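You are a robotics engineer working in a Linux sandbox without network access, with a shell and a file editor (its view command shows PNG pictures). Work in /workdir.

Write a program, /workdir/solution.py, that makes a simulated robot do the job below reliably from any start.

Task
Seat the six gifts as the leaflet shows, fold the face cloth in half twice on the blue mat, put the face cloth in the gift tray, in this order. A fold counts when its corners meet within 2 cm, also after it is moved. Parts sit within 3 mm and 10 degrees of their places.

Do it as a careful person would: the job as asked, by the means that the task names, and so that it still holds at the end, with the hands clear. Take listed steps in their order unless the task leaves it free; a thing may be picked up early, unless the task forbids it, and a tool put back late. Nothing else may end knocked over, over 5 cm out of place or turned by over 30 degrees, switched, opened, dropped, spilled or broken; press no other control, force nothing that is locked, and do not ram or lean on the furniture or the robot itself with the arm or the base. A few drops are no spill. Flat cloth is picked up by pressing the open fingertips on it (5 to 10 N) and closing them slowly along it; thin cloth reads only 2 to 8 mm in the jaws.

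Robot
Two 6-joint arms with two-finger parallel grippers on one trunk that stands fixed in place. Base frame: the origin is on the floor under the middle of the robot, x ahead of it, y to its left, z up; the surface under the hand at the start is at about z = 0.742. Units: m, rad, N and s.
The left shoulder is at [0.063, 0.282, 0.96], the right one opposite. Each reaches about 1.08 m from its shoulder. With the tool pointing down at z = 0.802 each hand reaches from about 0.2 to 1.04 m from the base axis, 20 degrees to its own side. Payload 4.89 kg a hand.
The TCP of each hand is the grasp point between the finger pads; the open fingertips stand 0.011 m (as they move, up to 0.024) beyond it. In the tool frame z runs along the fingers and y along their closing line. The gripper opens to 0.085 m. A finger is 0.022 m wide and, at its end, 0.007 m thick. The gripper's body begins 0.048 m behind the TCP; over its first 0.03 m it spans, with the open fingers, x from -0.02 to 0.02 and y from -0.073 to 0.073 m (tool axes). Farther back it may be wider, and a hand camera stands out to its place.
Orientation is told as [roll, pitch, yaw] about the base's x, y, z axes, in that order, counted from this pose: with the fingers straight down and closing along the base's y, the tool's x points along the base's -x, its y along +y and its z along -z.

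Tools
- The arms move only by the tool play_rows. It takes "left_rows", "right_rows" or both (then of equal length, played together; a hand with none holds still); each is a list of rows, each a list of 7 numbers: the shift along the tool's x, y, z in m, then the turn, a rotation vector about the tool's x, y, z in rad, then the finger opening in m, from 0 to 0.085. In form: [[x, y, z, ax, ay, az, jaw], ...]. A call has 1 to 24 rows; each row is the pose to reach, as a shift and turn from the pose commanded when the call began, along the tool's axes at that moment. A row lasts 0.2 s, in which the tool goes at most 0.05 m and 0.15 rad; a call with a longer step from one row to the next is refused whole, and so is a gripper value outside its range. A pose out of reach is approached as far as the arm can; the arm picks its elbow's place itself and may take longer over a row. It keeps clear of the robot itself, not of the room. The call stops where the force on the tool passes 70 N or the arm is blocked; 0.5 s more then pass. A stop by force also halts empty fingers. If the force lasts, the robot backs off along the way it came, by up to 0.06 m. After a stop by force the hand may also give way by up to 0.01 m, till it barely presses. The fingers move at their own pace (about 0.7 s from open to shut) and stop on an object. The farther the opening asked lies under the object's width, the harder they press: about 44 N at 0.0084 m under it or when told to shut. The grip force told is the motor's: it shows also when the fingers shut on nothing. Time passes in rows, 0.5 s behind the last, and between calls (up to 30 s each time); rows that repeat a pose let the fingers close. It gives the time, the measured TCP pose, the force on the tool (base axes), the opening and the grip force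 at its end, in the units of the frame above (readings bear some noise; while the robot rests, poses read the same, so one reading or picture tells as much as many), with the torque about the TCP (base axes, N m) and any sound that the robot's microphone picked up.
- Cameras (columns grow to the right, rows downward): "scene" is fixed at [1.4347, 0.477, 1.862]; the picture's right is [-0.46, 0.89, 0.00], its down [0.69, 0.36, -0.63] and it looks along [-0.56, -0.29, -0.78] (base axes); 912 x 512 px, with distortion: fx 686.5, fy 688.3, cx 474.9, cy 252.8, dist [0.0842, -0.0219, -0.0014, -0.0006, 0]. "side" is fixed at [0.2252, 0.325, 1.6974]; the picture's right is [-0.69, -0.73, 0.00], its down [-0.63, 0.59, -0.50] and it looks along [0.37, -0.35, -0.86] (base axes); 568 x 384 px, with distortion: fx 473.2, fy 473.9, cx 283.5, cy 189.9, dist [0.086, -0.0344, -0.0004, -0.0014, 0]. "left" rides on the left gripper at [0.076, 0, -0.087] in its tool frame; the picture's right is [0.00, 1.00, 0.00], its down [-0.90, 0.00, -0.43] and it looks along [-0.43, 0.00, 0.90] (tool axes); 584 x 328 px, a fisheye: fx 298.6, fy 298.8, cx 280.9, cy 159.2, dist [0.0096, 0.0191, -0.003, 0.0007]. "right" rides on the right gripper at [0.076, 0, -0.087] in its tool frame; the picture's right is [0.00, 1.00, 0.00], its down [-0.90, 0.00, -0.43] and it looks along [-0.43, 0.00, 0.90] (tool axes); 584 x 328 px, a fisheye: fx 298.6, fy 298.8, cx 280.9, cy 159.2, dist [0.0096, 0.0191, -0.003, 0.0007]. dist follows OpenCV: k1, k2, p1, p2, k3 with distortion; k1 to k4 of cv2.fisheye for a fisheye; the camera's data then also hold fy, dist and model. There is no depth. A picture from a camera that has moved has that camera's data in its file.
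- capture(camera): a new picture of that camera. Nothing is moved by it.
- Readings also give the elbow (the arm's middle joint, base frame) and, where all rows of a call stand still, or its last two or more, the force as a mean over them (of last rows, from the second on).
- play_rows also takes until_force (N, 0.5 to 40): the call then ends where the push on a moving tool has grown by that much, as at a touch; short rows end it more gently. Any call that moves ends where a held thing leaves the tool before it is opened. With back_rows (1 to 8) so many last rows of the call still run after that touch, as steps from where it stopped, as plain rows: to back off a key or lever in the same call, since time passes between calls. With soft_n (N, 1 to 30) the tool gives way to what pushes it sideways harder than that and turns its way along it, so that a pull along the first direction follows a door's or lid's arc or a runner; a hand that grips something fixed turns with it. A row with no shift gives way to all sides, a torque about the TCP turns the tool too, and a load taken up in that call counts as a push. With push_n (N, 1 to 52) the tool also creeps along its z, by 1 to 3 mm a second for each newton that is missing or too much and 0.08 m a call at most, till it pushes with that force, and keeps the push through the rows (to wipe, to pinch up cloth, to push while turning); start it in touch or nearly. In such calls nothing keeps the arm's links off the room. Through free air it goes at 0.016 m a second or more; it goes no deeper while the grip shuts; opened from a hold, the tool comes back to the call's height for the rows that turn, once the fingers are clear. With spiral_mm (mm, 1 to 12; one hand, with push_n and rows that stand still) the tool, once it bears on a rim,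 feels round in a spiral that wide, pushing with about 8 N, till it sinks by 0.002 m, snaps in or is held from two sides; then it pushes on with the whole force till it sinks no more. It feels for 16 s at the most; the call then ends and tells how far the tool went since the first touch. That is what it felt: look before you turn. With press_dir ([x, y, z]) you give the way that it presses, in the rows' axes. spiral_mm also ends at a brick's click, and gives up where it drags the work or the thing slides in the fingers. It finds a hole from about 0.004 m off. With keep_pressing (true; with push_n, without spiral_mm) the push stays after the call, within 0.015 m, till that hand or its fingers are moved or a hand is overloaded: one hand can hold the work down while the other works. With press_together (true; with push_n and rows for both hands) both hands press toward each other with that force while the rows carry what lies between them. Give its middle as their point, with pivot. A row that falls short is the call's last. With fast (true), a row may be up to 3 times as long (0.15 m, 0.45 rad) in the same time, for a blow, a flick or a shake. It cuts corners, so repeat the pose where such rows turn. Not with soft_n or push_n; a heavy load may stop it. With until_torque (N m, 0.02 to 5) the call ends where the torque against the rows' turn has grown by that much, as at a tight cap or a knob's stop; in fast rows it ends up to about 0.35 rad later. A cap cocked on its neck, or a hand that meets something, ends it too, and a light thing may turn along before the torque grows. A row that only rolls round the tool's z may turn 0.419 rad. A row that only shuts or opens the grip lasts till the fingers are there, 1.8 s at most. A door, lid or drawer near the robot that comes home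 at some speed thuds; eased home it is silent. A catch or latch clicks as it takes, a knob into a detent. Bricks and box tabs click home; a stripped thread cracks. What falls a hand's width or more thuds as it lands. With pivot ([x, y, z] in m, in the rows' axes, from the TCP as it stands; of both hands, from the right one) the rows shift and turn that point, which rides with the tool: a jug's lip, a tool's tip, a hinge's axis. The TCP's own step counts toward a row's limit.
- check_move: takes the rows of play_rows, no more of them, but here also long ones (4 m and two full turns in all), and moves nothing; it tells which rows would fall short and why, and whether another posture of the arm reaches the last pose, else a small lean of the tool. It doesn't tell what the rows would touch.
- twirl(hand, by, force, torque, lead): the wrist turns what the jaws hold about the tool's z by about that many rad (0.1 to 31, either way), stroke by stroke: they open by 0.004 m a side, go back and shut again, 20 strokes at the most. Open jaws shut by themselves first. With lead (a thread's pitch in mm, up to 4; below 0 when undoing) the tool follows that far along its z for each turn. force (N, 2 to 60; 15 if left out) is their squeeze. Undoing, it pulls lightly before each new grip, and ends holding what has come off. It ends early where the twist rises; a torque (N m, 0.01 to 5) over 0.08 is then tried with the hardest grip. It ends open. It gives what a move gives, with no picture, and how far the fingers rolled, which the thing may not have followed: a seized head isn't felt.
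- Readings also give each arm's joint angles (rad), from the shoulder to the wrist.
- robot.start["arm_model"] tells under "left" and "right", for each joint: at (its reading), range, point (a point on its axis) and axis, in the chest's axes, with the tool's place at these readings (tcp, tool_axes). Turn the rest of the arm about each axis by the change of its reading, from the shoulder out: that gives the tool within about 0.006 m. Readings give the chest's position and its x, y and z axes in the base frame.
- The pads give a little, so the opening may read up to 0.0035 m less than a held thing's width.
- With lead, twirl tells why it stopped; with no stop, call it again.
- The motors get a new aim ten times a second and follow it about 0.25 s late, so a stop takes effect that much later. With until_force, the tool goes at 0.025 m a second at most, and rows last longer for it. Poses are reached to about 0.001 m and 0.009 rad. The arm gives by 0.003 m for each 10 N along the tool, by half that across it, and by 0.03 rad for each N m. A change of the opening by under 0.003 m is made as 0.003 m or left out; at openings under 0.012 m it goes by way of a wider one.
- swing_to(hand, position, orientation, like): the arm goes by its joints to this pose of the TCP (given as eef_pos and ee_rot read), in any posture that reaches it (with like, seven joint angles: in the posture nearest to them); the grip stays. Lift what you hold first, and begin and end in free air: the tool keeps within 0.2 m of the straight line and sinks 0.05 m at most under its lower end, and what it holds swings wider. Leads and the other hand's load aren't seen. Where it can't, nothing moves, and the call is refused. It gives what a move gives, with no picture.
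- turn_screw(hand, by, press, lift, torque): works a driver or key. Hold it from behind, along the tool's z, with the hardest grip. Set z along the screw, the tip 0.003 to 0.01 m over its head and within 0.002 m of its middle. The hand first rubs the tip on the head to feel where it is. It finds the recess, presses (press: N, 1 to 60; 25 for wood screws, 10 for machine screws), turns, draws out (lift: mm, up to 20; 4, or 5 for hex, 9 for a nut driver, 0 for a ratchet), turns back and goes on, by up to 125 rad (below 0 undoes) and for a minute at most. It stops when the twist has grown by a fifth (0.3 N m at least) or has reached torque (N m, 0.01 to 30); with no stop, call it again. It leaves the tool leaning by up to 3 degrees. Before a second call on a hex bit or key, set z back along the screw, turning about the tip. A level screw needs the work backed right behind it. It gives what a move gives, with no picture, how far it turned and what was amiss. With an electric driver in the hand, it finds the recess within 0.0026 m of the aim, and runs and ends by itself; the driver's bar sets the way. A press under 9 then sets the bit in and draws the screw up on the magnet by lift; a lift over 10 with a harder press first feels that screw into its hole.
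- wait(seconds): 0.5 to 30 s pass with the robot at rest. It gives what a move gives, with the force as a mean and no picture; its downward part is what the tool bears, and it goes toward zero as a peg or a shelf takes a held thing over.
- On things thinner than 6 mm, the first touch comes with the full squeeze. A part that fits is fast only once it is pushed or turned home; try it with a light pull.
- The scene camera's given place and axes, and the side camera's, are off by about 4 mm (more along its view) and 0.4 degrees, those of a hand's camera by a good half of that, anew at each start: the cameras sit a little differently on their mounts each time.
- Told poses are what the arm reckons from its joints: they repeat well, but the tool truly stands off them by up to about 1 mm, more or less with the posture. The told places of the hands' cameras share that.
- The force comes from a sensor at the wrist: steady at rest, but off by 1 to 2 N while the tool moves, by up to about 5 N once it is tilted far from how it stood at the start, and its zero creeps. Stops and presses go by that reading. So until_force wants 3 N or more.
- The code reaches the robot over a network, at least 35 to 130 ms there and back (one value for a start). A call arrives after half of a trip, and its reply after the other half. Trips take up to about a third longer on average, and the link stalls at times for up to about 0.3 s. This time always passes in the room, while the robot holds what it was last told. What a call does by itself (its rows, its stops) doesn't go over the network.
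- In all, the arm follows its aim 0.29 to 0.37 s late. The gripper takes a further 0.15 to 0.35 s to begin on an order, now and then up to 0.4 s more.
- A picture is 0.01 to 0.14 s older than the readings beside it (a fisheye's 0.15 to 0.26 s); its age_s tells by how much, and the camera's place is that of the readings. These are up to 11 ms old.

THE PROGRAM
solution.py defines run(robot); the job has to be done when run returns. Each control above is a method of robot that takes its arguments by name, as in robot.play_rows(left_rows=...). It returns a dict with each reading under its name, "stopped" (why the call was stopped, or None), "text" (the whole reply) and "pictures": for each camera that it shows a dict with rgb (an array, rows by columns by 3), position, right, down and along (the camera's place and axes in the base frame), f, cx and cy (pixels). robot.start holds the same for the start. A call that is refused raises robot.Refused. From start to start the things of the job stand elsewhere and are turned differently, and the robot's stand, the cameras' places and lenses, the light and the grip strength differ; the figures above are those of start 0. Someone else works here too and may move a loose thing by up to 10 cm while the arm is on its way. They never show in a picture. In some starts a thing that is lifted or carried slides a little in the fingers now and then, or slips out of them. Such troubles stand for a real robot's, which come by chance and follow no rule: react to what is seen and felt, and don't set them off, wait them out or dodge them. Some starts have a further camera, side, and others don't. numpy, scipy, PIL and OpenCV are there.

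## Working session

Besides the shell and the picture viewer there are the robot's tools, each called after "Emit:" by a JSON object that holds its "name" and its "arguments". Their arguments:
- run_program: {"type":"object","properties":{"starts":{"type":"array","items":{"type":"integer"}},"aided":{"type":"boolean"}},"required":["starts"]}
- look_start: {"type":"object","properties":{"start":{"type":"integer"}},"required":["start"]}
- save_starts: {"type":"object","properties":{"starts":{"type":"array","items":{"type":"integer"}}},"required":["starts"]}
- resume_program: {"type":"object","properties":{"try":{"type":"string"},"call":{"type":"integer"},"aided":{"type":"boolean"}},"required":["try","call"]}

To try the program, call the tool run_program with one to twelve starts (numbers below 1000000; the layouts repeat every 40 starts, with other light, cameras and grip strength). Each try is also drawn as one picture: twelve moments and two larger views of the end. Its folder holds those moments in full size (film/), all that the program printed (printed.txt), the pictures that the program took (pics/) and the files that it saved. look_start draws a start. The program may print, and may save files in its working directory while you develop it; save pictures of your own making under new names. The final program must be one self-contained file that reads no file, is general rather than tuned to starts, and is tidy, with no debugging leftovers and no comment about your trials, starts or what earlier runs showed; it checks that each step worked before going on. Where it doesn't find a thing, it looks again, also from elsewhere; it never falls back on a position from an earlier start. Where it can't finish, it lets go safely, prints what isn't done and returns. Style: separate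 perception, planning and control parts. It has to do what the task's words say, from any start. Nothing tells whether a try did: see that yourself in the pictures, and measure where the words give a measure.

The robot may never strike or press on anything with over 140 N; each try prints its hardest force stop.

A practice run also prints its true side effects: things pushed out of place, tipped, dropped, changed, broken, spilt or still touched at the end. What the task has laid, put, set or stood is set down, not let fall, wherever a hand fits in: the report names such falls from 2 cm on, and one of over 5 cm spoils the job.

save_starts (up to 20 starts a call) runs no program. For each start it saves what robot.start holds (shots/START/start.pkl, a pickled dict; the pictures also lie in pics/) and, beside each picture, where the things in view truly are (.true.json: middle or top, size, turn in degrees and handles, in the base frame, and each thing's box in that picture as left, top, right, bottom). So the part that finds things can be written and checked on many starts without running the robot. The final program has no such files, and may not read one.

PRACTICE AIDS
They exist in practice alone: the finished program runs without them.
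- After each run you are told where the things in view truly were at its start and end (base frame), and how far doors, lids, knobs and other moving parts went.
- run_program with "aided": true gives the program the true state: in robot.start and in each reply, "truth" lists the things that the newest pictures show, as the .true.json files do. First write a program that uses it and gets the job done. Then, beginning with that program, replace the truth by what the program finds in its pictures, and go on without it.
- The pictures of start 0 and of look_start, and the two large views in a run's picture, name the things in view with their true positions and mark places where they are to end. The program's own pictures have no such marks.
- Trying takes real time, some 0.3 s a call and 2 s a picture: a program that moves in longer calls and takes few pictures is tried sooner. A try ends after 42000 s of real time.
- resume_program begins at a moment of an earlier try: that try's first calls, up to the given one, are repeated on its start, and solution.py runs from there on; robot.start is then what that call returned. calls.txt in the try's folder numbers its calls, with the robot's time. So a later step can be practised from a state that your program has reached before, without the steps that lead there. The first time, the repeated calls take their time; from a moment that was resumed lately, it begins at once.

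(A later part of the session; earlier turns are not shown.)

Emit:
{"name": "run_program", "arguments": {"starts": [42,50,53,56,63,65,41,45,48,58,70,71], "aided": true}}

```text
start 42: the program ran to its end; ended at 315 s after 236 calls; force stops 0; side effects: none; picture: runs/021_start42/film.png
truly, at the start (base frame, m): gift tray middle [0.445, -0.188, 0.759], turned 165.0 degrees; face cream jar middle [0.595, -0.355, 0.76], turned -42.0 degrees; serum bottle middle [0.625, -0.269, 0.754], turned -98.0 degrees; eye cream pot middle [0.739, -0.052, 0.756], turned 3.0 degrees; lip balm pot middle [0.679, -0.405, 0.756], turned 57.0 degrees; guest soap middle [0.678, -0.209, 0.754], turned 23.0 degrees; guest soap middle [0.721, -0.329, 0.754], turned 123.0 degrees; face cloth middle [0.925, -0.289, 0.767], its own corners [[1.0, -0.268, 0.745], [0.88, -0.298, 0.748], [0.806, -0.303, 0.745], [0.953, -0.346, 0.745]], 23% lying open; blue mat top [0.659, -0.224, 0.742], turned 167.0 degrees; gift tray top [0.431, -0.239, 0.746], turned 165.0 degrees; gift leaflet middle [0.469, -0.519, 0.873], turned 167.0 degrees; boxed perfume middle [0.678, -0.833, 0.925], turned 84.0 degrees; boxed perfume middle [0.661, -0.904, 0.925], turned 81.0 degrees; boxed perfume middle [0.75, -0.849, 0.925], turned 81.0 degrees
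truly, at the end (base frame, m): gift tray middle [0.445, -0.188, 0.759], turned 165.0 degrees; face cream jar middle [0.552, -0.13, 0.794], turned -6.0 degrees; serum bottle middle [0.625, -0.269, 0.754], turned -98.0 degrees; eye cream pot middle [0.739, -0.052, 0.756], turned 3.0 degrees; lip balm pot middle [0.679, -0.405, 0.756], turned 57.0 degrees; guest soap middle [0.678, -0.209, 0.754], turned 23.0 degrees; guest soap middle [0.721, -0.329, 0.754], turned 123.0 degrees; face cloth middle [0.925, -0.289, 0.767], its own corners [[1.0, -0.268, 0.745], [0.88, -0.298, 0.748], [0.806, -0.303, 0.745], [0.953, -0.346, 0.745]], 23% lying open; blue mat top [0.659, -0.224, 0.742], turned 167.0 degrees; gift tray top [0.431, -0.239, 0.746], turned 165.0 degrees; gift leaflet middle [0.469, -0.519, 0.873], turned 167.0 degrees
Not done: the face cream jar is not seated

start 50: the program ran to its end; ended at 252 s after 130 calls; force stops 0; side effects: none; picture: runs/021_start50/film.png
truly, at the start (base frame, m): gift tray middle [0.46, -0.222, 0.759], turned 170.0 degrees; face cream jar middle [0.688, -0.452, 0.76], turned 178.0 degrees; serum bottle middle [0.646, -0.182, 0.754], turned 110.0 degrees; eye cream pot middle [0.636, -0.101, 0.756], turned 70.0 degrees; lip balm pot middle [0.679, -0.302, 0.756], turned 89.0 degrees; guest soap middle [0.578, -0.447, 0.754], turned -135.0 degrees; guest soap middle [0.572, -0.019, 0.754], turned -33.0 degrees; face cloth middle [0.9, -0.325, 0.766], its own corners [[0.96, -0.298, 0.745], [0.855, -0.349, 0.746], [0.799, -0.379, 0.745], [0.945, -0.369, 0.78]], 24% lying open; blue mat top [0.662, -0.254, 0.742], turned 169.0 degrees; gift tray top [0.451, -0.274, 0.746], turned 170.0 degrees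; gift leaflet middle [0.507, -0.583, 0.873], turned 170.0 degrees; boxed perfume middle [0.695, -0.863, 0.925], turned 85.0 degrees
truly, at the end (base frame, m): gift tray middle [0.46, -0.222, 0.759], turned 170.0 degrees; face cream jar middle [0.544, -0.147, 0.784], turned -179.0 degrees; serum bottle middle [0.49, -0.138, 0.778], turned 170.0 degrees; eye cream pot middle [0.44, -0.154, 0.78], turned 59.0 degrees; lip balm pot middle [0.449, -0.104, 0.78], turned 78.0 degrees; guest soap middle [0.394, -0.147, 0.783], turned 170.0 degrees; guest soap middle [0.403, -0.097, 0.778], turned -9.0 degrees; face cloth middle [0.9, -0.325, 0.766], its own corners [[0.96, -0.298, 0.745], [0.855, -0.349, 0.746], [0.799, -0.379, 0.745], [0.945, -0.369, 0.78]], 24% lying open; blue mat top [0.662, -0.254, 0.742], turned 169.0 degrees; gift tray top [0.451, -0.274, 0.746], turned 170.0 degrees

start 53: the program ran to its end; ended at 186 s after 90 calls; force stops 0; side effects: none; picture: runs/021_start53/film.png
truly, at the start (base frame, m): gift tray middle [0.82, 0.018, 0.759], turned -77.0 degrees; face cream jar middle [0.756, 0.305, 0.76], turned 4.0 degrees; serum bottle middle [0.896, 0.411, 0.754], turned -69.0 degrees; eye cream pot middle [0.945, 0.235, 0.756], turned 116.0 degrees; lip balm pot middle [0.844, 0.301, 0.756], turned -73.0 degrees; guest soap middle [0.82, 0.223, 0.754], turned -90.0 degrees; guest soap middle [0.71, 0.218, 0.754], turned 40.0 degrees; face cloth middle [0.679, 0.46, 0.768], its own corners [[0.635, 0.52, 0.745], [0.712, 0.424, 0.748], [0.742, 0.357, 0.745], [0.706, 0.518, 0.759]], 24% lying open; blue mat top [0.796, 0.263, 0.742], turned -78.0 degrees; gift tray top [0.872, 0.03, 0.746], turned -77.0 degrees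; address label middle [0.767, 0.788, 0.815], turned -78.0 degrees; mailer right inner wall middle [0.611, 0.821, 0.741], turned to 0.0 degrees (shut 90.0, open 0.0)
truly, at the end (base frame, m): gift tray middle [0.82, 0.019, 0.759], turned -77.0 degrees; face cream jar middle [0.719, 0.067, 0.784], turned 18.0 degrees; serum bottle middle [0.731, 0.014, 0.778], turned -77.0 degrees; eye cream pot middle [0.766, -0.026, 0.78], turned 131.0 degrees; lip balm pot middle [0.716, -0.037, 0.78], turned -62.0 degrees; guest soap middle [0.777, -0.07, 0.778], turned -77.0 degrees; guest soap middle [0.728, -0.081, 0.778], turned 103.0 degrees; face cloth middle [0.679, 0.46, 0.768], its own corners [[0.635, 0.52, 0.745], [0.712, 0.424, 0.748], [0.742, 0.357, 0.745], [0.706, 0.518, 0.759]], 24% lying open; blue mat top [0.796, 0.263, 0.742], turned -78.0 degrees; gift tray top [0.872, 0.031, 0.746], turned -77.0 degrees
truly, parts that move: mailer right inner wall turns from 90 (shut) to 0 (open) degrees: 0 at the start, 0 to 0 on the way, 0 at the end

start 56: the program ran to its end; ended at 182 s after 89 calls; force stops 0; side effects: none; picture: runs/021_start56/film.png
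truly, at the start (base frame, m): gift tray middle [0.753, -0.269, 0.759], turned -98.0 degrees; face cream jar middle [0.968, -0.174, 0.76], turned -62.0 degrees; serum bottle middle [0.794, 0.006, 0.754], turned -82.0 degrees; eye cream pot middle [0.712, 0.093, 0.756], turned 30.0 degrees; lip balm pot middle [0.92, -0.092, 0.756], turned 13.0 degrees; guest soap middle [0.794, -0.071, 0.754], turned 10.0 degrees; guest soap middle [0.708, -0.027, 0.754], turned -44.0 degrees; face cloth middle [0.868, 0.16, 0.768], its own corners [[0.811, 0.214, 0.745], [0.907, 0.133, 0.748], [0.953, 0.081, 0.745], [0.893, 0.218, 0.766]], 24% lying open; blue mat top [0.809, -0.049, 0.742], turned -97.0 degrees; gift tray top [0.805, -0.276, 0.746], turned -98.0 degrees
truly, at the end (base frame, m): gift tray middle [0.753, -0.269, 0.759], turned -98.0 degrees; face cream jar middle [0.676, -0.187, 0.784], turned -68.0 degrees; serum bottle middle [0.668, -0.241, 0.778], turned -98.0 degrees; eye cream pot middle [0.686, -0.291, 0.78], turned 22.0 degrees; lip balm pot middle [0.636, -0.283, 0.78], turned 3.0 degrees; guest soap middle [0.68, -0.335, 0.778], turned 82.0 degrees; guest soap middle [0.63, -0.328, 0.778], turned -98.0 degrees; face cloth middle [0.868, 0.16, 0.768], its own corners [[0.811, 0.214, 0.745], [0.907, 0.133, 0.748], [0.953, 0.081, 0.745], [0.893, 0.218, 0.766]], 24% lying open; blue mat top [0.809, -0.049, 0.742], turned -97.0 degrees; gift tray top [0.805, -0.276, 0.746], turned -98.0 degrees

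start 63: the program ran to its end; ended at 294 s after 234 calls; force stops 0; side effects: none; picture: runs/021_start63/film.png
truly, at the start (base frame, m): gift tray middle [0.363, -0.057, 0.759], turned 178.0 degrees; face cream jar middle [0.619, -0.235, 0.76], turned 145.0 degrees; serum bottle middle [0.65, 0.059, 0.754], turned 150.0 degrees; eye cream pot middle [0.517, -0.075, 0.756], turned -99.0 degrees; lip balm pot middle [0.558, 0.084, 0.756], turned 130.0 degrees; guest soap middle [0.544, -0.159, 0.754], turned 21.0 degrees; guest soap middle [0.458, 0.138, 0.754], turned 76.0 degrees; face cloth middle [0.831, -0.016, 0.768], its own corners [[0.903, 0.014, 0.745], [0.793, -0.038, 0.747], [0.721, -0.065, 0.745], [0.887, -0.053, 0.774]], 25% lying open; blue mat top [0.615, -0.066, 0.742], turned -179.0 degrees; gift tray top [0.361, -0.11, 0.746], turned 178.0 degrees; gift leaflet middle [0.497, -0.417, 0.873], turned -179.0 degrees
truly, at the end (base frame, m): gift tray middle [0.363, -0.059, 0.759], turned 178.0 degrees; face cream jar middle [0.434, 0.025, 0.79], turned 134.0 degrees; serum bottle middle [0.65, 0.059, 0.754], turned 150.0 degrees; eye cream pot middle [0.517, -0.075, 0.756], turned -99.0 degrees; lip balm pot middle [0.558, 0.084, 0.756], turned 130.0 degrees; guest soap middle [0.544, -0.159, 0.754], turned 21.0 degrees; guest soap middle [0.458, 0.138, 0.754], turned 76.0 degrees; face cloth middle [0.831, -0.016, 0.768], its own corners [[0.903, 0.014, 0.745], [0.793, -0.038, 0.747], [0.721, -0.065, 0.745], [0.887, -0.053, 0.774]], 25% lying open; blue mat top [0.615, -0.066, 0.742], turned -179.0 degrees; gift tray top [0.36, -0.112, 0.746], turned 178.0 degrees; gift leaflet middle [0.497, -0.417, 0.873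], turned -179.0 degrees
Not done: the face cream jar is not seated

start 65: the program ran to its end; ended at 74 s after 35 calls; force stops 0; side effects: none; picture: runs/021_start65/film.png
truly, at the start (base frame, m): gift tray middle [0.544, -0.135, 0.759], turned -10.0 degrees; face cream jar middle [0.722, -0.134, 0.76], turned -15.0 degrees; serum bottle middle [0.87, -0.116, 0.754], turned 129.0 degrees; eye cream pot middle [0.806, -0.263, 0.756], turned 47.0 degrees; lip balm pot middle [0.739, 0.004, 0.756], turned 23.0 degrees; guest soap middle [0.876, -0.381, 0.754], turned 38.0 degrees; guest soap middle [0.707, -0.363, 0.754], turned -161.0 degrees; face cloth middle [1.012, -0.177, 0.769], its own corners [[1.08, -0.141, 0.745], [0.971, -0.2, 0.748], [0.911, -0.217, 0.745], [1.057, -0.225, 0.745]], 21% lying open; blue mat top [0.783, -0.187, 0.742], turned 174.0 degrees; gift tray top [0.553, -0.083, 0.746], turned -10.0 degrees; gift leaflet middle [0.651, -0.512, 0.873], turned 171.0 degrees
truly, at the end (base frame, m): gift tray middle [0.544, -0.135, 0.759], turned -10.0 degrees; face cream jar middle [0.722, -0.134, 0.76], turned -15.0 degrees; serum bottle middle [0.87, -0.116, 0.754], turned 129.0 degrees; eye cream pot middle [0.806, -0.263, 0.756], turned 47.0 degrees; lip balm pot middle [0.739, 0.004, 0.756], turned 23.0 degrees; guest soap middle [0.876, -0.381, 0.754], turned 38.0 degrees; guest soap middle [0.707, -0.363, 0.754], turned -161.0 degrees; face cloth middle [1.012, -0.177, 0.769], its own corners [[1.08, -0.141, 0.745], [0.971, -0.2, 0.748], [0.911, -0.217, 0.745], [1.057, -0.225, 0.745]], 21% lying open; blue mat top [0.783, -0.187, 0.742], turned 174.0 degrees; gift tray top [0.553, -0.083, 0.746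], turned -10.0 degrees; gift leaflet middle [0.651, -0.512, 0.873], turned 171.0 degrees
Not done: the face cream jar is not seated

start 41: the program ran to its end; ended at 174 s after 106 calls; force stops 0; side effects: none; picture: runs/021_start41/film.png
truly, at the start (base frame, m): gift tray middle [0.368, 0.004, 0.759], turned -171.0 degrees; face cream jar middle [0.558, -0.081, 0.76], turned 60.0 degrees; serum bottle middle [0.708, 0.085, 0.754], turned 97.0 degrees; eye cream pot middle [0.593, 0.104, 0.756], turned -176.0 degrees; lip balm pot middle [0.745, -0.14, 0.756], turned -174.0 degrees; guest soap middle [0.607, 0.002, 0.754], turned 160.0 degrees; guest soap middle [0.516, 0.036, 0.754], turned 63.0 degrees; face cloth middle [0.885, 0.034, 0.765], its own corners [[0.942, 0.079, 0.745], [0.849, -0.002, 0.748], [0.792, -0.042, 0.745], [0.95, 0.006, 0.762]], 24% lying open; blue mat top [0.619, 0.003, 0.742], turned -173.0 degrees; gift tray top [0.376, -0.048, 0.746], turned -171.0 degrees; gift leaflet middle [0.573, -0.351, 0.873], turned -173.0 degrees; boxed perfume middle [0.846, -0.563, 0.925], turned 104.0 degrees; boxed perfume middle [0.919, -0.553, 0.925], turned 101.0 degrees
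truly, at the end (base frame, m): gift tray middle [0.368, 0.004, 0.759], turned -171.0 degrees; face cream jar middle [0.461, 0.049, 0.795], turned 66.0 degrees; serum bottle middle [0.708, 0.085, 0.754], turned 97.0 degrees; eye cream pot middle [0.593, 0.104, 0.756], turned -176.0 degrees; lip balm pot middle [0.745, -0.14, 0.756], turned -174.0 degrees; guest soap middle [0.607, 0.002, 0.754], turned 160.0 degrees; guest soap middle [0.516, 0.036, 0.754], turned 63.0 degrees; face cloth middle [0.885, 0.034, 0.765], its own corners [[0.942, 0.079, 0.745], [0.849, -0.002, 0.748], [0.792, -0.042, 0.745], [0.95, 0.006, 0.762]], 24% lying open; blue mat top [0.619, 0.003, 0.742], turned -173.0 degrees; gift tray top [0.376, -0.048, 0.746], turned -171.0 degrees; address label middle [1.145, -0.009, 0.815], turned -173.0 degrees; label feeder middle [1.15, -0.052, 0.777], turned -173.0 degrees
truly, parts that move: mailer right inner wall turns from 90 (shut) to 0 (open) degrees: 0 at the start, 0 to 0 on the way, 0 at the end; mailer right wall top turns from 90 (shut) to 0 (open) degrees: 0 at the start, 0 to 0 on the way, 0 at the end; mailer right front ear turns from 90 (shut) to 0 (open) degrees: -0 at the start, -0 to -0 on the way, -0 at the end; mailer right outer wall turns from 90 (shut) to 0 (open) degrees: -0 at the start, -0 to -0 on the way, -0 at the end
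Not done: the face cream jar is not seated

start 45: the program ran to its end; ended at 183 s after 86 calls; force stops 0; side effects: none; picture: runs/021_start45/film.png
truly, at the start (base frame, m): gift tray middle [0.514, 0.178, 0.759], turned -134.0 degrees; face cream jar middle [0.713, 0.279, 0.76], turned -140.0 degrees; serum bottle middle [0.833, 0.326, 0.754], turned -102.0 degrees; eye cream pot middle [0.854, 0.236, 0.756], turned -70.0 degrees; lip balm pot middle [0.791, 0.274, 0.756], turned -45.0 degrees; guest soap middle [0.611, 0.446, 0.754], turned 62.0 degrees; guest soap middle [0.658, 0.362, 0.754], turned 133.0 degrees; face cloth middle [0.836, 0.536, 0.768], its own corners [[0.885, 0.593, 0.745], [0.808, 0.5, 0.745], [0.754, 0.445, 0.745], [0.901, 0.528, 0.773]], 23% lying open; blue mat top [0.689, 0.334, 0.742], turned -141.0 degrees; gift tray top [0.552, 0.141, 0.746], turned -134.0 degrees; gift leaflet middle [0.805, -0.011, 0.873], turned -142.0 degrees
truly, at the end (base frame, m): gift tray middle [0.515, 0.178, 0.759], turned -134.0 degrees; face cream jar middle [0.5, 0.289, 0.784], turned -154.0 degrees; serum bottle middle [0.462, 0.249, 0.778], turned -134.0 degrees; eye cream pot middle [0.448, 0.199, 0.78], turned -85.0 degrees; lip balm pot middle [0.411, 0.234, 0.78], turned -58.0 degrees; guest soap middle [0.416, 0.166, 0.778], turned 46.0 degrees; guest soap middle [0.38, 0.201, 0.778], turned 47.0 degrees; face cloth middle [0.836, 0.536, 0.768], its own corners [[0.885, 0.593, 0.745], [0.808, 0.5, 0.745], [0.754, 0.445, 0.745], [0.901, 0.528, 0.773]], 23% lying open; blue mat top [0.689, 0.334, 0.742], turned -141.0 degrees; gift tray top [0.553, 0.142, 0.746], turned -134.0 degrees; gift leaflet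 middle [0.805, -0.011, 0.873], turned -142.0 degrees

start 48: the program ran to its end; ended at 280 s after 215 calls; force stops 0; side effects: none; picture: runs/021_start48/film.png
truly, at the start (base frame, m): gift tray middle [0.404, 0.022, 0.759], turned 179.0 degrees; face cream jar middle [0.522, -0.214, 0.76], turned 105.0 degrees; serum bottle middle [0.583, -0.064, 0.754], turned -17.0 degrees; eye cream pot middle [0.628, -0.199, 0.756], turned -36.0 degrees; lip balm pot middle [0.657, -0.051, 0.756], turned -145.0 degrees; guest soap middle [0.729, -0.195, 0.754], turned -173.0 degrees; guest soap middle [0.663, 0.08, 0.754], turned 0.0 degrees; face cloth middle [0.861, 0.026, 0.768], its own corners [[0.936, 0.036, 0.745], [0.816, 0.018, 0.745], [0.738, 0.017, 0.745], [0.904, -0.023, 0.773]], 24% lying open; blue mat top [0.642, -0.04, 0.742], turned 177.0 degrees; gift tray top [0.404, -0.031, 0.746], turned 179.0 degrees; gift leaflet middle [0.505, -0.372, 0.873], turned 173.0 degrees
truly, at the end (base frame, m): gift tray middle [0.405, 0.021, 0.759], turned 179.0 degrees; face cream jar middle [0.475, 0.109, 0.784], turned 117.0 degrees; serum bottle middle [0.583, -0.064, 0.754], turned -17.0 degrees; eye cream pot middle [0.628, -0.199, 0.756], turned -36.0 degrees; lip balm pot middle [0.657, -0.051, 0.756], turned -145.0 degrees; guest soap middle [0.729, -0.195, 0.754], turned -173.0 degrees; guest soap middle [0.663, 0.08, 0.754], turned 0.0 degrees; face cloth middle [0.861, 0.026, 0.768], its own corners [[0.936, 0.036, 0.745], [0.816, 0.018, 0.745], [0.738, 0.017, 0.745], [0.904, -0.023, 0.773]], 24% lying open; blue mat top [0.642, -0.04, 0.742], turned 177.0 degrees; gift tray top [0.404, -0.032, 0.746], turned 179.0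 degrees; gift leaflet middle [0.505, -0.372, 0.873], turned 173.0 degrees
Not done: the face cream jar is not seated

start 58: the program ran to its end; ended at 242 s after 164 calls; force stops 0; side effects: none; picture: runs/021_start58/film.png
truly, at the start (base frame, m): gift tray middle [0.568, -0.213, 0.759], turned -148.0 degrees; face cream jar middle [0.68, -0.029, 0.76], turned -173.0 degrees; serum bottle middle [0.772, 0.033, 0.754], turned 176.0 degrees; eye cream pot middle [0.943, -0.179, 0.756], turned 42.0 degrees; lip balm pot middle [0.713, 0.092, 0.756], turned 53.0 degrees; guest soap middle [0.661, 0.037, 0.754], turned -56.0 degrees; guest soap middle [0.837, -0.088, 0.754], turned 128.0 degrees; face cloth middle [0.963, 0.094, 0.768], its own corners [[0.992, 0.162, 0.745], [0.937, 0.051, 0.745], [0.91, -0.001, 0.745], [1.019, 0.068, 0.747]], 22% lying open; blue mat top [0.791, -0.09, 0.742], turned -145.0 degrees; gift tray top [0.596, -0.257, 0.746], turned -148.0 degrees; gift leaflet middle [0.894, -0.445, 0.873], turned -142.0 degrees
truly, at the end (base frame, m): gift tray middle [0.568, -0.212, 0.759], turned -148.0 degrees; face cream jar middle [0.457, -0.177, 0.794], turned -176.0 degrees; serum bottle middle [0.51, -0.146, 0.788], turned 34.0 degrees; eye cream pot middle [0.502, -0.188, 0.792], turned 155.0 degrees; lip balm pot middle [0.713, 0.092, 0.756], turned 53.0 degrees; guest soap middle [0.661, 0.037, 0.754], turned -56.0 degrees; guest soap middle [0.837, -0.088, 0.754], turned 128.0 degrees; face cloth middle [0.963, 0.094, 0.768], its own corners [[0.992, 0.162, 0.745], [0.937, 0.051, 0.745], [0.91, -0.001, 0.745], [1.019, 0.068, 0.747]], 22% lying open; blue mat top [0.791, -0.09, 0.742], turned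 -145.0 degrees; gift tray top [0.597, -0.257, 0.746], turned -148.0 degrees
Not done: the eye cream pot is not seated

start 70: the program ran to its end; ended at 183 s after 89 calls; force stops 0; side effects: none; picture: runs/021_start70/film.png
truly, at the start (base frame, m): gift tray middle [0.388, 0.098, 0.759], turned 15.0 degrees; face cream jar middle [0.818, 0.036, 0.76], turned 11.0 degrees; serum bottle middle [0.617, 0.134, 0.754], turned 124.0 degrees; eye cream pot middle [0.644, -0.12, 0.756], turned -34.0 degrees; lip balm pot middle [0.642, -0.053, 0.756], turned 12.0 degrees; guest soap middle [0.573, 0.014, 0.754], turned -149.0 degrees; guest soap middle [0.565, 0.247, 0.754], turned 101.0 degrees; face cloth middle [0.869, 0.13, 0.768], its own corners [[0.944, 0.157, 0.745], [0.829, 0.108, 0.747], [0.752, 0.088, 0.745], [0.92, 0.1, 0.769]], 24% lying open; blue mat top [0.632, 0.065, 0.742], turned -175.0 degrees; gift tray top [0.375, 0.15, 0.746], turned 15.0 degrees; gift leaflet middle [0.577, -0.275, 0.873], turned -173.0 degrees
truly, at the end (base frame, m): gift tray middle [0.388, 0.098, 0.759], turned 15.0 degrees; face cream jar middle [0.343, -0.005, 0.784], turned 25.0 degrees; serum bottle middle [0.396, 0.01, 0.778], turned 14.0 degrees; eye cream pot middle [0.434, 0.045, 0.78], turned -18.0 degrees; lip balm pot middle [0.447, -0.004, 0.78], turned 26.0 degrees; guest soap middle [0.479, 0.057, 0.778], turned -165.0 degrees; guest soap middle [0.491, 0.008, 0.778], turned -165.0 degrees; face cloth middle [0.869, 0.13, 0.768], its own corners [[0.944, 0.157, 0.745], [0.829, 0.108, 0.747], [0.752, 0.088, 0.745], [0.92, 0.1, 0.769]], 24% lying open; blue mat top [0.632, 0.065, 0.742], turned -175.0 degrees; gift tray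 top [0.375, 0.15, 0.746], turned 15.0 degrees; gift leaflet middle [0.577, -0.275, 0.873], turned -173.0 degrees
truly, parts that move: mailer right inner wall turns from 90 (shut) to 0 (open) degrees: 0 at the start, 0 to 0 on the way, 0 at the end

start 71: the program ran to its end; ended at 276 s after 216 calls; force stops 0; side effects: none; picture: runs/021_start71/film.png
truly, at the start (base frame, m): gift tray middle [0.518, -0.012, 0.759], turned -170.0 degrees; face cream jar middle [0.699, 0.188, 0.76], turned 75.0 degrees; serum bottle middle [0.709, -0.016, 0.754], turned 22.0 degrees; eye cream pot middle [0.886, -0.011, 0.756], turned -173.0 degrees; lip balm pot middle [0.827, 0.045, 0.756], turned -17.0 degrees; guest soap middle [0.711, 0.085, 0.754], turned 38.0 degrees; guest soap middle [0.84, 0.193, 0.754], turned -15.0 degrees; face cloth middle [0.949, 0.132, 0.768], its own corners [[1.011, 0.189, 0.745], [0.92, 0.094, 0.747], [0.854, 0.055, 0.745], [1.003, 0.099, 0.757]], 24% lying open; blue mat top [0.771, 0.034, 0.742], turned -168.0 degrees; gift tray top [0.528, -0.065, 0.746], turned -170.0 degrees; gift leaflet middle [0.717, -0.319, 0.873], turned -168.0 degrees
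truly, at the end (base frame, m): gift tray middle [0.518, -0.013, 0.759], turned -170.0 degrees; face cream jar middle [0.57, 0.085, 0.79], turned 145.0 degrees; serum bottle middle [0.709, -0.016, 0.754], turned 22.0 degrees; eye cream pot middle [0.886, -0.011, 0.756], turned -173.0 degrees; lip balm pot middle [0.827, 0.045, 0.756], turned -17.0 degrees; guest soap middle [0.711, 0.085, 0.754], turned 38.0 degrees; guest soap middle [0.84, 0.193, 0.754], turned -15.0 degrees; face cloth middle [0.949, 0.132, 0.768], its own corners [[1.011, 0.189, 0.745], [0.92, 0.094, 0.747], [0.854, 0.055, 0.745], [1.003, 0.099, 0.757]], 24% lying open; blue mat top [0.771, 0.034, 0.742], turned -168.0 degrees; gift tray top [0.528, -0.065, 0.746], turned -170.0 degrees; gift leaflet middle [0.717, -0.319, 0.873], turned -168.0 degrees
Not done: the face cream jar is not seated
```

```bash
cd /workdir && for d in runs/021*; do echo "## $d"; cut -c1-170 $d/log.txt; done
```

```text
## runs/021_start41
[9 t45] mount right [ 1.2 -0.  -0.6 -1.3  2.1 -0.2] tray [0.3678 0.004  3.2943] [[0.368, 0.004, 0.759]]
[11 t51] face cream jar right [0.    0.    3.142 0.02 ]  err [-0.5  0.1] 0deg foot 0.742 tilt 0
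[23 t73]    seated False touch 9.9 err [-37.9  53.5] 0deg foot 0.776 tilt 3
[25 t74] approach !! the face cream jar is not where it was
[45 t103] mount left [ 0.4 -2.3 -4.  -0.6 -0.5 -0.2] tray [0.3679 0.0034 3.2994] [[0.368, 0.004, 0.759]]
[47 t108] approach !! the face cream jar is not where it was
[58 t124] find_gift !! the right hand fell short
[69 t135] find_gift !! the right hand fell short
[80 t147] find_gift !! the right hand fell short
[91 t158] find_gift !! the right hand fell short
[102 t170] find_gift !! the right hand fell short
[106 t174] real 313
## runs/021_start42
[8 t43] mount right [-0.1  0.9 -2.  -1.3  2.7  0.4] tray [ 0.4454 -0.1882  2.8719] [[0.445, -0.188, 0.759]]
[10 t48] face cream jar right [0.    0.    3.142 0.02 ]  err [-0.6  0.2] 0deg foot 0.742 tilt 0
[15 t57] tray lost
[19 t61] tray lost
[23 t65] tray lost
[27 t68] tray lost
[29 t68] set_down !! the pocket could not be measured
[38 t80] face cream jar right [0.    0.    3.142 0.02 ]  err [-3.7 -1. ] 0deg foot 0.766 tilt 0
[43 t88] tray lost
[47 t92] tray lost
[51 t96] tray lost
[55 t100] tray lost
[57 t100] set_down !! the pocket could not be measured
[67 t114] face cream jar right [ 5.76   0.    -2.618  0.02 ]  err [-4.3  3. ] 0deg foot 0.761 tilt 25
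[72 t122] tray lost
[76 t126] tray lost
[80 t130] tray lost
[84 t134] tray lost
[86 t134] set_down !! the pocket could not be measured
[96 t148] face cream jar right [ 5.76   0.    -2.618  0.02 ]  err [-1.4  0.5] 0deg foot 0.767 tilt 20
[101 t156] tray lost
[105 t160] tray lost
[109 t164] tray lost
[113 t168] tray lost
[115 t168] set_down !! the pocket could not be measured
[124 t180] face cream jar right [0.    0.    3.142 0.02 ]  err [-3.1  0.2] 0deg foot 0.766 tilt 0
[129 t188] tray lost
[133 t192] tray lost
[137 t196] tray lost
[141 t200] tray lost
[143 t200] set_down !! the pocket could not be measured
[153 t214] face cream jar right [ 5.76   0.    -2.618  0.02 ]  err [-3.9  2. ] 0deg foot 0.763 tilt 21
[158 t222] tray lost
[162 t226] tray lost
[166 t230] tray lost
[170 t234] tray lost
[172 t234] set_down !! the pocket could not be measured
[182 t248] face cream jar right [ 5.76   0.    -2.618  0.02 ]  err [-0.8 -0.1] 0deg foot 0.769 tilt 17
[187 t256] tray lost
[191 t260] tray lost
[195 t265] tray lost
[199 t269] tray lost
[201 t269] set_down !! the pocket could not be measured
[211 t283] face cream jar right [ 5.76   0.    -2.618  0.02 ]  err [-4.7  2.9] 0deg foot 0.765 tilt 28
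[216 t291] tray lost
[220 t295] tray lost
[224 t299] tray lost
[228 t303] tray lost
[230 t303] set_down !! the pocket could not be measured
[236 t315] real 570
## runs/021_start45
[8 t43] mount left [ 1.4  0.4  1.7 -2.1  0.4 -0. ] tray [0.5136 0.1773 3.9483] [[0.514, 0.178, 0.759]]
[10 t47] face cream jar left [ 5.76   0.    -4.189  0.02 ]  err [-1.9  0.2] 0deg foot 0.742 tilt 0
[21 t65]    seated True touch -0.2 err [-1.2  0.7] 0deg foot 0.766 tilt 0
[23 t68] serum bottle left [1.571 0.    0.    0.02 ]  err [-1.2 -0.1] -0deg foot 0.742 tilt 0
[34 t87]    seated True touch 9.0 err [-0.5  1.7] 0deg foot 0.766 tilt 0
[36 t91] eye cream pot left [ 5.76   0.    -4.189  0.02 ]  err [-1.2  0.3] 0deg foot 0.742 tilt 0
[47 t110]    seated True touch 8.4 err [-0.   0.9] 0deg foot 0.766 tilt 0
[49 t113] lip balm pot left [ 5.76   0.    -4.189  0.02 ]  err [-1.5  0.5] 0deg foot 0.742 tilt 0
[60 t134]    seated True touch 0.3 err [-0.8  0.9] 0deg foot 0.766 tilt 0
[62 t137] honey soap left [ 4.712  0.    -3.142  0.02 ]  err [-1.6 -0.2] 0deg foot 0.742 tilt 0
[73 t158]    seated True touch -0.1 err [-0.1  1. ] 0deg foot 0.766 tilt 0
[75 t162] sea salt soap left [ 4.712  0.    -3.142  0.02 ]  err [-1.1 -0.3] 1deg foot 0.742 tilt 0
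[86 t182]    seated True touch 8.5 err [-0.7  0.6] -1deg foot 0.766 tilt 0
[86 t182] real 315
## runs/021_start48
[9 t42] mount left [ 1.1  1.5  0.4  0.4 -0.3 -0.7] tray [0.4047 0.0213 3.1319] [[0.404, 0.022, 0.759]]
[12 t51] face cream jar left [ 4.712  0.    -3.142  0.02 ]  err [0.2 0.4] 0deg foot 0.742 tilt 0
[14 t54] pick_up !! a finger met something
[22 t63] face cream jar left [ 5.76   0.    -2.618  0.02 ]  err [-0.1  0.7] 0deg foot 0.742 tilt 0
[27 t73] tray lost
[31 t77] tray lost
[35 t80] tray lost
[39 t84] tray lost
[41 t84] set_down !! the pocket could not be measured
[50 t96] face cream jar left [0.    0.    3.142 0.02 ]  err [-3.3 -0.8] 0deg foot 0.766 tilt 0
[55 t103] tray lost
[59 t107] tray lost
[63 t111] tray lost
[67 t115] tray lost
[69 t115] set_down !! the pocket could not be measured
[78 t127] face cream jar left [0.    0.    3.142 0.02 ]  err [-2.8  0.2] 0deg foot 0.766 tilt 0
[83 t134] tray lost
[87 t138] tray lost
[91 t142] tray lost
[95 t146] tray lost
[97 t146] set_down !! the pocket could not be measured
[106 t157] face cream jar left [0.    0.    3.142 0.02 ]  err [-2.4 -0.4] 0deg foot 0.766 tilt 0
[111 t164] tray lost
[115 t168] tray lost
[119 t172] tray lost
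[123 t176] tray lost
[125 t176] set_down !! the pocket could not be measured
[134 t188] face cream jar left [0.    0.    3.142 0.02 ]  err [-1.5  0.1] 0deg foot 0.766 tilt 0
[139 t196] tray lost
[143 t199] tray lost
[147 t203] tray lost
[151 t207] tray lost
[153 t207] set_down !! the pocket could not be measured
[162 t219] face cream jar left [0.    0.    3.142 0.02 ]  err [-2.4  0. ] 0deg foot 0.766 tilt 0
[167 t226] tray lost
[171 t230] tray lost
[175 t234] tray lost
[179 t238] tray lost
[181 t238] set_down !! the pocket could not be measured
[190 t249] face cream jar left [0.    0.    3.142 0.02 ]  err [-2.7 -0.5] 0deg foot 0.766 tilt 0
[195 t257] tray lost
[199 t261] tray lost
[203 t265] tray lost
[207 t269] tray lost
[209 t269] set_down !! the pocket could not be measured
[215 t280] real 505
## runs/021_start50
[9 t44] mount right [-1.5  1.6  5.3  0.7  0.8  0.4] tray [ 0.4595 -0.223   2.9719] [[0.46, -0.222, 0.759]]
[11 t48] face cream jar right [1.047 0.2   3.665 0.02 ]  err [-1.3 -0.3] 0deg foot 0.742 tilt 0
[22 t65]    seated False touch 23.4 err [-11.9  29.6] 0deg foot 0.776 tilt 2
[24 t67] face cream jar right [1.571 0.    3.142 0.02 ]  err [-1.   1.8] 0deg foot 0.776 tilt 2
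[35 t84]    seated True touch 2.9 err [-0.2 -0.4] 0deg foot 0.766 tilt 0
[37 t86] serum bottle right [4.712 0.    0.    0.02 ]  err [-0.3 -0.7] -0deg foot 0.742 tilt 0
[41 t95] STOP stopped in row 5 (right hand): the held thing left the tool; the commanded pose is now the measured one
[41 t95] play !! stopped in row 5 (right hand): the held thing left the tool; the commanded pose is now the measured one
[41 t95] set_down !! stopped in row 5 (right hand): the held thing left the tool; the commanded pose is now the measured one
[47 t102] serum bottle right [4.712 0.    0.    0.02 ]  err [-0.1 -0.8] -0deg foot 0.742 tilt 0
[58 t122]    seated True touch 3.8 err [ 0.  -0.4] 0deg foot 0.766 tilt 0
[61 t128] eye cream pot right [1.571 0.    3.142 0.02 ]  err [-0.3 -1.1] 0deg foot 0.742 tilt 0
[64 t133] pick_up !! the eye cream pot is not in the fingers
[72 t141] eye cream pot right [1.571 0.    3.142 0.02 ]  err [-0.2 -1.1] 0deg foot 0.742 tilt 0
[83 t160]    seated True touch -0.1 err [-0.6 -1.1] 0deg foot 0.766 tilt 0
[85 t163] lip balm pot right [1.571 0.    3.142 0.02 ]  err [-0.6 -0.2] 0deg foot 0.742 tilt 0
[96 t182]    seated True touch 0.0 err [ 0.1 -1.1] 0deg foot 0.766 tilt 0
[101 t193] honey soap right [ 3.142 -0.2   -3.142  0.02 ]  err [4.9 5.9] 0deg foot 0.742 tilt 0
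[114 t220]    seated True touch 11.8 err [ 2.1 -0.4] 0deg foot 0.766 tilt 22
[119 t233] sea salt soap right [1.571 0.    0.    0.02 ]  err [-0.3 -0.2] -0deg foot 0.742 tilt 0
[130 t252]    seated True touch -0.0 err [ 0.5 -0.6] -1deg foot 0.766 tilt 0
[130 t252] real 377
## runs/021_start53
[10 t47] mount left [ 2.6 -0.5 -4.3 -3.3  2.5 -0.3] tray [0.8208 0.0177 4.9425] [[0.82, 0.018, 0.759]]
[12 t50] face cream jar left [0.    0.    1.571 0.02 ]  err [ 0.1 -1.3] 0deg foot 0.742 tilt 0
[23 t70]    seated True touch -0.1 err [ 0.1 -0.7] 0deg foot 0.766 tilt 0
[25 t73] serum bottle left [1.571 0.    0.    0.02 ]  err [-0.2 -0.6] 0deg foot 0.742 tilt 0
[36 t94]    seated True touch -0.1 err [-0.1 -0.8] 0deg foot 0.766 tilt 0
[40 t99] eye cream pot left [0.    0.    1.571 0.02 ]  err [-0.7 -0.6] 0deg foot 0.742 tilt 0
[51 t118]    seated True touch -0.2 err [-0.3 -0.8] 0deg foot 0.766 tilt 0
[53 t121] lip balm pot left [0.    0.    1.571 0.02 ]  err [-0.2 -0.4] 0deg foot 0.742 tilt 0
[64 t141]    seated True touch -0.2 err [-0.8 -1.4] 0deg foot 0.766 tilt 0
[66 t144] honey soap left [ 4.712  0.    -3.142  0.02 ]  err [ 0.4 -1.5] 1deg foot 0.742 tilt 0
[77 t163]    seated True touch -0.1 err [-1.1 -0.6] 0deg foot 0.766 tilt 0
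[79 t167] sea salt soap left [ 4.712  0.    -3.142  0.02 ]  err [ 0.  -0.8] 1deg foot 0.742 tilt 0
[90 t186]    seated True touch -0.2 err [-0.8 -0.9] 0deg foot 0.766 tilt 0
[90 t186] real 321
## runs/021_start56
[9 t43] mount right [-2.3 -0.6  0.9 -1.4 -0.9 -0.3] tray [ 0.7533 -0.2686  4.5742] [[0.753, -0.269, 0.759]]
[13 t49] face cream jar right [ 0.    -0.2    1.571  0.02 ]  err [-1.1 -0.3] 0deg foot 0.742 tilt 0
[24 t68]    seated True touch 7.2 err [0.  0.4] 0deg foot 0.766 tilt 0
[26 t70] serum bottle right [1.571 0.    0.    0.02 ]  err [-0.8 -0.2] 1deg foot 0.742 tilt 0
[37 t89]    seated True touch 7.7 err [-0.5  0. ] 0deg foot 0.766 tilt 0
[39 t93] eye cream pot right [0.    0.    1.571 0.02 ]  err [-0.7 -0.2] 0deg foot 0.742 tilt 0
[50 t114]    seated True touch -0.1 err [-0.1 -0.3] 0deg foot 0.766 tilt 0
[52 t117] lip balm pot right [ 0.    -0.2    1.571  0.02 ]  err [-0.4  0.1] 0deg foot 0.742 tilt 0
[63 t137]    seated True touch -0.1 err [-0.7 -0. ] 0deg foot 0.766 tilt 0
[65 t140] honey soap right [0.    0.    3.142 0.02 ]  err [-1.   0.2] 1deg foot 0.742 tilt 0
[76 t158]    seated True touch 8.1 err [-0.4 -0.8] -0deg foot 0.766 tilt 0
[78 t162] sea salt soap right [ 4.712  0.    -3.142  0.02 ]  err [-0.2 -0.7] -0deg foot 0.742 tilt 0
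[89 t182]    seated True touch 0.1 err [-0.2 -0.5] 0deg foot 0.766 tilt 0
[89 t182] real 315
## runs/021_start58
[9 t42] mount right [ 1.2  0.8  2.5 -3.1  3.  -0.3] tray [ 0.5688 -0.2131  3.7019] [[0.568, -0.213, 0.759]]
[13 t48] face cream jar right [0.524 0.    2.618 0.02 ]  err [-0.5 -0.1] 0deg foot 0.742 tilt 0
[16 t53] pick_up !! the face cream jar is not in the fingers
[24 t60] face cream jar right [0.524 0.    2.618 0.02 ]  err [-0.2 -0. ] 0deg foot 0.742 tilt 0
[28 t67] STOP stopped in row 6 (right hand): the held thing left the tool; the commanded pose is now the measured one
[28 t67] play !! stopped in row 6 (right hand): the held thing left the tool; the commanded pose is now the measured one
[28 t67] set_down !! stopped in row 6 (right hand): the held thing left the tool; the commanded pose is now the measured one
[35 t72] face cream jar right [0.524 0.    2.618 0.02 ]  err [-0.1 -0.3] 0deg foot 0.742 tilt 0
[40 t80] tray lost
[45 t89] tray lost
[50 t98] tray lost
[54 t102] tray lost
[56 t102] set_down !! the pocket could not be measured
[66 t116] face cream jar right [ 0.524  0.    -0.524  0.02 ]  err [0.7 1.1] 0deg foot 0.762 tilt 20
[77 t131]    seated True touch 15.7 err [5.6 2.2] 0deg foot 0.776 tilt 0
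[79 t134] serum bottle right [4.712 0.    0.    0.02 ]  err [0.3 1. ] -1deg foot 0.742 tilt 0
[91 t155]    seated False touch 9.8 err [-0.5  0. ] 0deg foot 0.776 tilt 0
[93 t158] serum bottle right [4.712 0.    0.    0.01 ]  err [ 0.4 -2.1] 0deg foot 0.776 tilt 0
[104 t173]    seated True touch 5.8 err [-0.2 -1.4] -0deg foot 0.776 tilt 0
[106 t177] eye cream pot right [ 5.76  -0.2   -1.047  0.02 ]  err [-0.4 -0.1] 0deg foot 0.742 tilt 0
[120 t203]    seated False touch 22.8 err [ 6.3 12.2] 0deg foot 0.768 tilt 79
[124 t206] approach !! the eye cream pot is not where it was
[130 t211] approach !! the eye cream pot is not where it was
[136 t215] approach !! the eye cream pot is not where it was
[142 t221] approach !! the eye cream pot is not where it was
[148 t226] approach !! the eye cream pot is not where it was
[154 t231] approach !! the eye cream pot is not where it was
[159 t236] approach !! the eye cream pot is not where it was
[164 t242] real 407
## runs/021_start63
[8 t43] mount left [ 5.6 -3.1 -3.4 -3.1 -0.3  0.4] tray [ 0.363  -0.0584  3.1079] [[0.363, -0.057, 0.759]]
[11 t49] face cream jar left [0.    0.    3.142 0.02 ]  err [-0.9 -0.2] 0deg foot 0.742 tilt 0
[16 t59] tray lost
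[20 t62] tray lost
[24 t66] tray lost
[28 t70] tray lost
[30 t70] set_down !! the pocket could not be measured
[40 t83] face cream jar left [0.    0.    3.142 0.02 ]  err [ 0.8 -0.1] 0deg foot 0.762 tilt 19
[45 t90] tray lost
[49 t94] tray lost
[53 t98] tray lost
[57 t102] tray lost
[59 t102] set_down !! the pocket could not be measured
[68 t113] face cream jar left [0.    0.    3.142 0.02 ]  err [0.6 0.7] 0deg foot 0.761 tilt 27
[73 t121] tray lost
[77 t125] tray lost
[81 t128] tray lost
[85 t132] tray lost
[87 t132] set_down !! the pocket could not be measured
[96 t144] face cream jar left [0.    0.    3.142 0.02 ]  err [-4.   0.1] 0deg foot 0.766 tilt 0
[101 t151] tray lost
[105 t155] tray lost
[109 t159] tray lost
[113 t163] tray lost
[115 t163] set_down !! the pocket could not be measured
[125 t176] face cream jar left [0.    0.    3.142 0.02 ]  err [-0.4  1.3] 0deg foot 0.763 tilt 15
[130 t183] tray lost
[134 t187] tray lost
[138 t191] tray lost
[142 t195] tray lost
[144 t195] set_down !! the pocket could not be measured
[153 t206] face cream jar left [0.    0.    3.142 0.02 ]  err [-4.1 -0.4] 0deg foot 0.766 tilt 0
[158 t213] tray lost
[162 t217] tray lost
[166 t220] tray lost
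[170 t224] tray lost
[172 t224] set_down !! the pocket could not be measured
[181 t235] face cream jar left [0.    0.    3.142 0.02 ]  err [-3.8 -0.5] 0deg foot 0.766 tilt 0
[186 t242] tray lost
[190 t246] tray lost
[194 t250] tray lost
[198 t254] tray lost
[200 t254] set_down !! the pocket could not be measured
[209 t265] face cream jar left [0.    0.    3.142 0.02 ]  err [-3.7 -1.1] 0deg foot 0.766 tilt 0
[214 t272] tray lost
[218 t276] tray lost
[222 t280] tray lost
[226 t284] tray lost
[228 t284] set_down !! the pocket could not be measured
[234 t294] real 542
## runs/021_start65
[10 t47] mount left [ 1.3 -1.2  0.6 -2.5 -0.1 -0.4] tray [ 0.5442 -0.135   6.1151] [[0.544, -0.135, 0.759]]
[10 t47] approach !! the right arm has no free way
[13 t50] approach !! the right arm has no free way
[16 t53] approach !! the right arm has no free way
[19 t56] approach !! the right arm has no free way
[22 t59] approach !! the right arm has no free way
[25 t62] approach !! the right arm has no free way
[28 t65] approach !! the right arm has no free way
[31 t68] approach !! the right arm has no free way
[35 t74] real 201
## runs/021_start70
[11 t49] mount left [ 2.7  0.7 -3.8  0.3  3.9 -0. ] tray [0.3881 0.0987 0.257 ] [[0.388, 0.098, 0.759]]
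[13 t53] face cream jar left [0.   0.   0.   0.02]  err [-0.2 -0. ] 0deg foot 0.742 tilt 0
[24 t72]    seated True touch -0.2 err [ 0.2 -0.5] 0deg foot 0.766 tilt 0
[26 t75] serum bottle left [4.712 0.    0.    0.02 ]  err [0.9 0.6] -0deg foot 0.742 tilt 0
[37 t95]    seated True touch -0.1 err [-0.2 -0.4] 1deg foot 0.766 tilt 0
[39 t98] eye cream pot left [4.712 0.    0.    0.02 ]  err [-0.  0.] 0deg foot 0.742 tilt 0
[50 t116]    seated True touch 0.0 err [-0.1 -0.7] 0deg foot 0.766 tilt 0
[52 t119] lip balm pot left [4.712 0.    0.    0.02 ]  err [ 0.5 -0.1] 0deg foot 0.742 tilt 0
[63 t138]    seated True touch -0.1 err [-0.1  0.4] 0deg foot 0.766 tilt 0
[65 t140] honey soap left [4.712 0.    0.    0.02 ]  err [ 0.1 -0. ] 1deg foot 0.742 tilt 0
[76 t158]    seated True touch 0.0 err [-0.8 -0.2] -0deg foot 0.766 tilt 0
[78 t162] sea salt soap left [ 4.712  0.    -3.142  0.02 ]  err [ 0.5 -0.2] 0deg foot 0.742 tilt 0
[89 t183]    seated True touch 0.0 err [-0.1 -0.2] -0deg foot 0.766 tilt 0
[89 t183] real 320
## runs/021_start71
[9 t44] mount left [ 0.2  0.2 -2.7 -2.9 -0.1  0.3] tray [ 0.518  -0.0126  3.3211] [[0.518, -0.012, 0.759]]
[11 t47] face cream jar left [0.    0.    3.142 0.02 ]  err [-1.5 -0.1] 0deg foot 0.742 tilt 0
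[16 t55] tray lost
[20 t58] tray lost
[24 t62] tray lost
[28 t66] tray lost
[30 t66] set_down !! the pocket could not be measured
[40 t78] face cream jar left [0.    0.    3.142 0.02 ]  err [-1.3  2. ] 0deg foot 0.763 tilt 17
[45 t86] tray lost
[49 t90] tray lost
[53 t94] tray lost
[57 t98] tray lost
[59 t98] set_down !! the pocket could not be measured
[66 t108] face cream jar left [0.    0.    3.142 0.02 ]  err [-4.  -0.1] 0deg foot 0.766 tilt 0
[71 t115] tray lost
[75 t119] tray lost
[79 t123] tray lost
[83 t127] tray lost
[85 t127] set_down !! the pocket could not be measured
[97 t142] face cream jar left [0.    0.    3.142 0.02 ]  err [-3.3 -0.5] 0deg foot 0.766 tilt 0
[102 t150] tray lost
[106 t154] tray lost
[110 t158] tray lost
[114 t162] tray lost
[116 t162] set_down !! the pocket could not be measured
[123 t171] face cream jar left [0.    0.    3.142 0.02 ]  err [-3.9  0.1] 0deg foot 0.766 tilt 0
[128 t179] tray lost
[132 t183] tray lost
[136 t187] tray lost
[140 t190] tray lost
[142 t190] set_down !! the pocket could not be measured
[149 t200] face cream jar left [0.    0.    3.142 0.02 ]  err [-3.8  0.3] 0deg foot 0.766 tilt 0
[154 t208] tray lost
[158 t212] tray lost
[162 t215] tray lost
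[166 t219] tray lost
[168 t219] set_down !! the pocket could not be measured
[178 t231] face cream jar left [0.    0.    3.142 0.02 ]  err [-2.1  2.5] 0deg foot 0.763 tilt 15
[183 t239] tray lost
[187 t243] tray lost
[191 t246] tray lost
[195 t250] tray lost
[197 t250] set_down !! the pocket could not be measured
[207 t262] face cream jar left [0.    0.    3.142 0.02 ]  err [-1.4  2.5] 0deg foot 0.764 tilt 20
[210 t269] pick_up !! the face cream jar is not in the fingers
[216 t276] real 507
```

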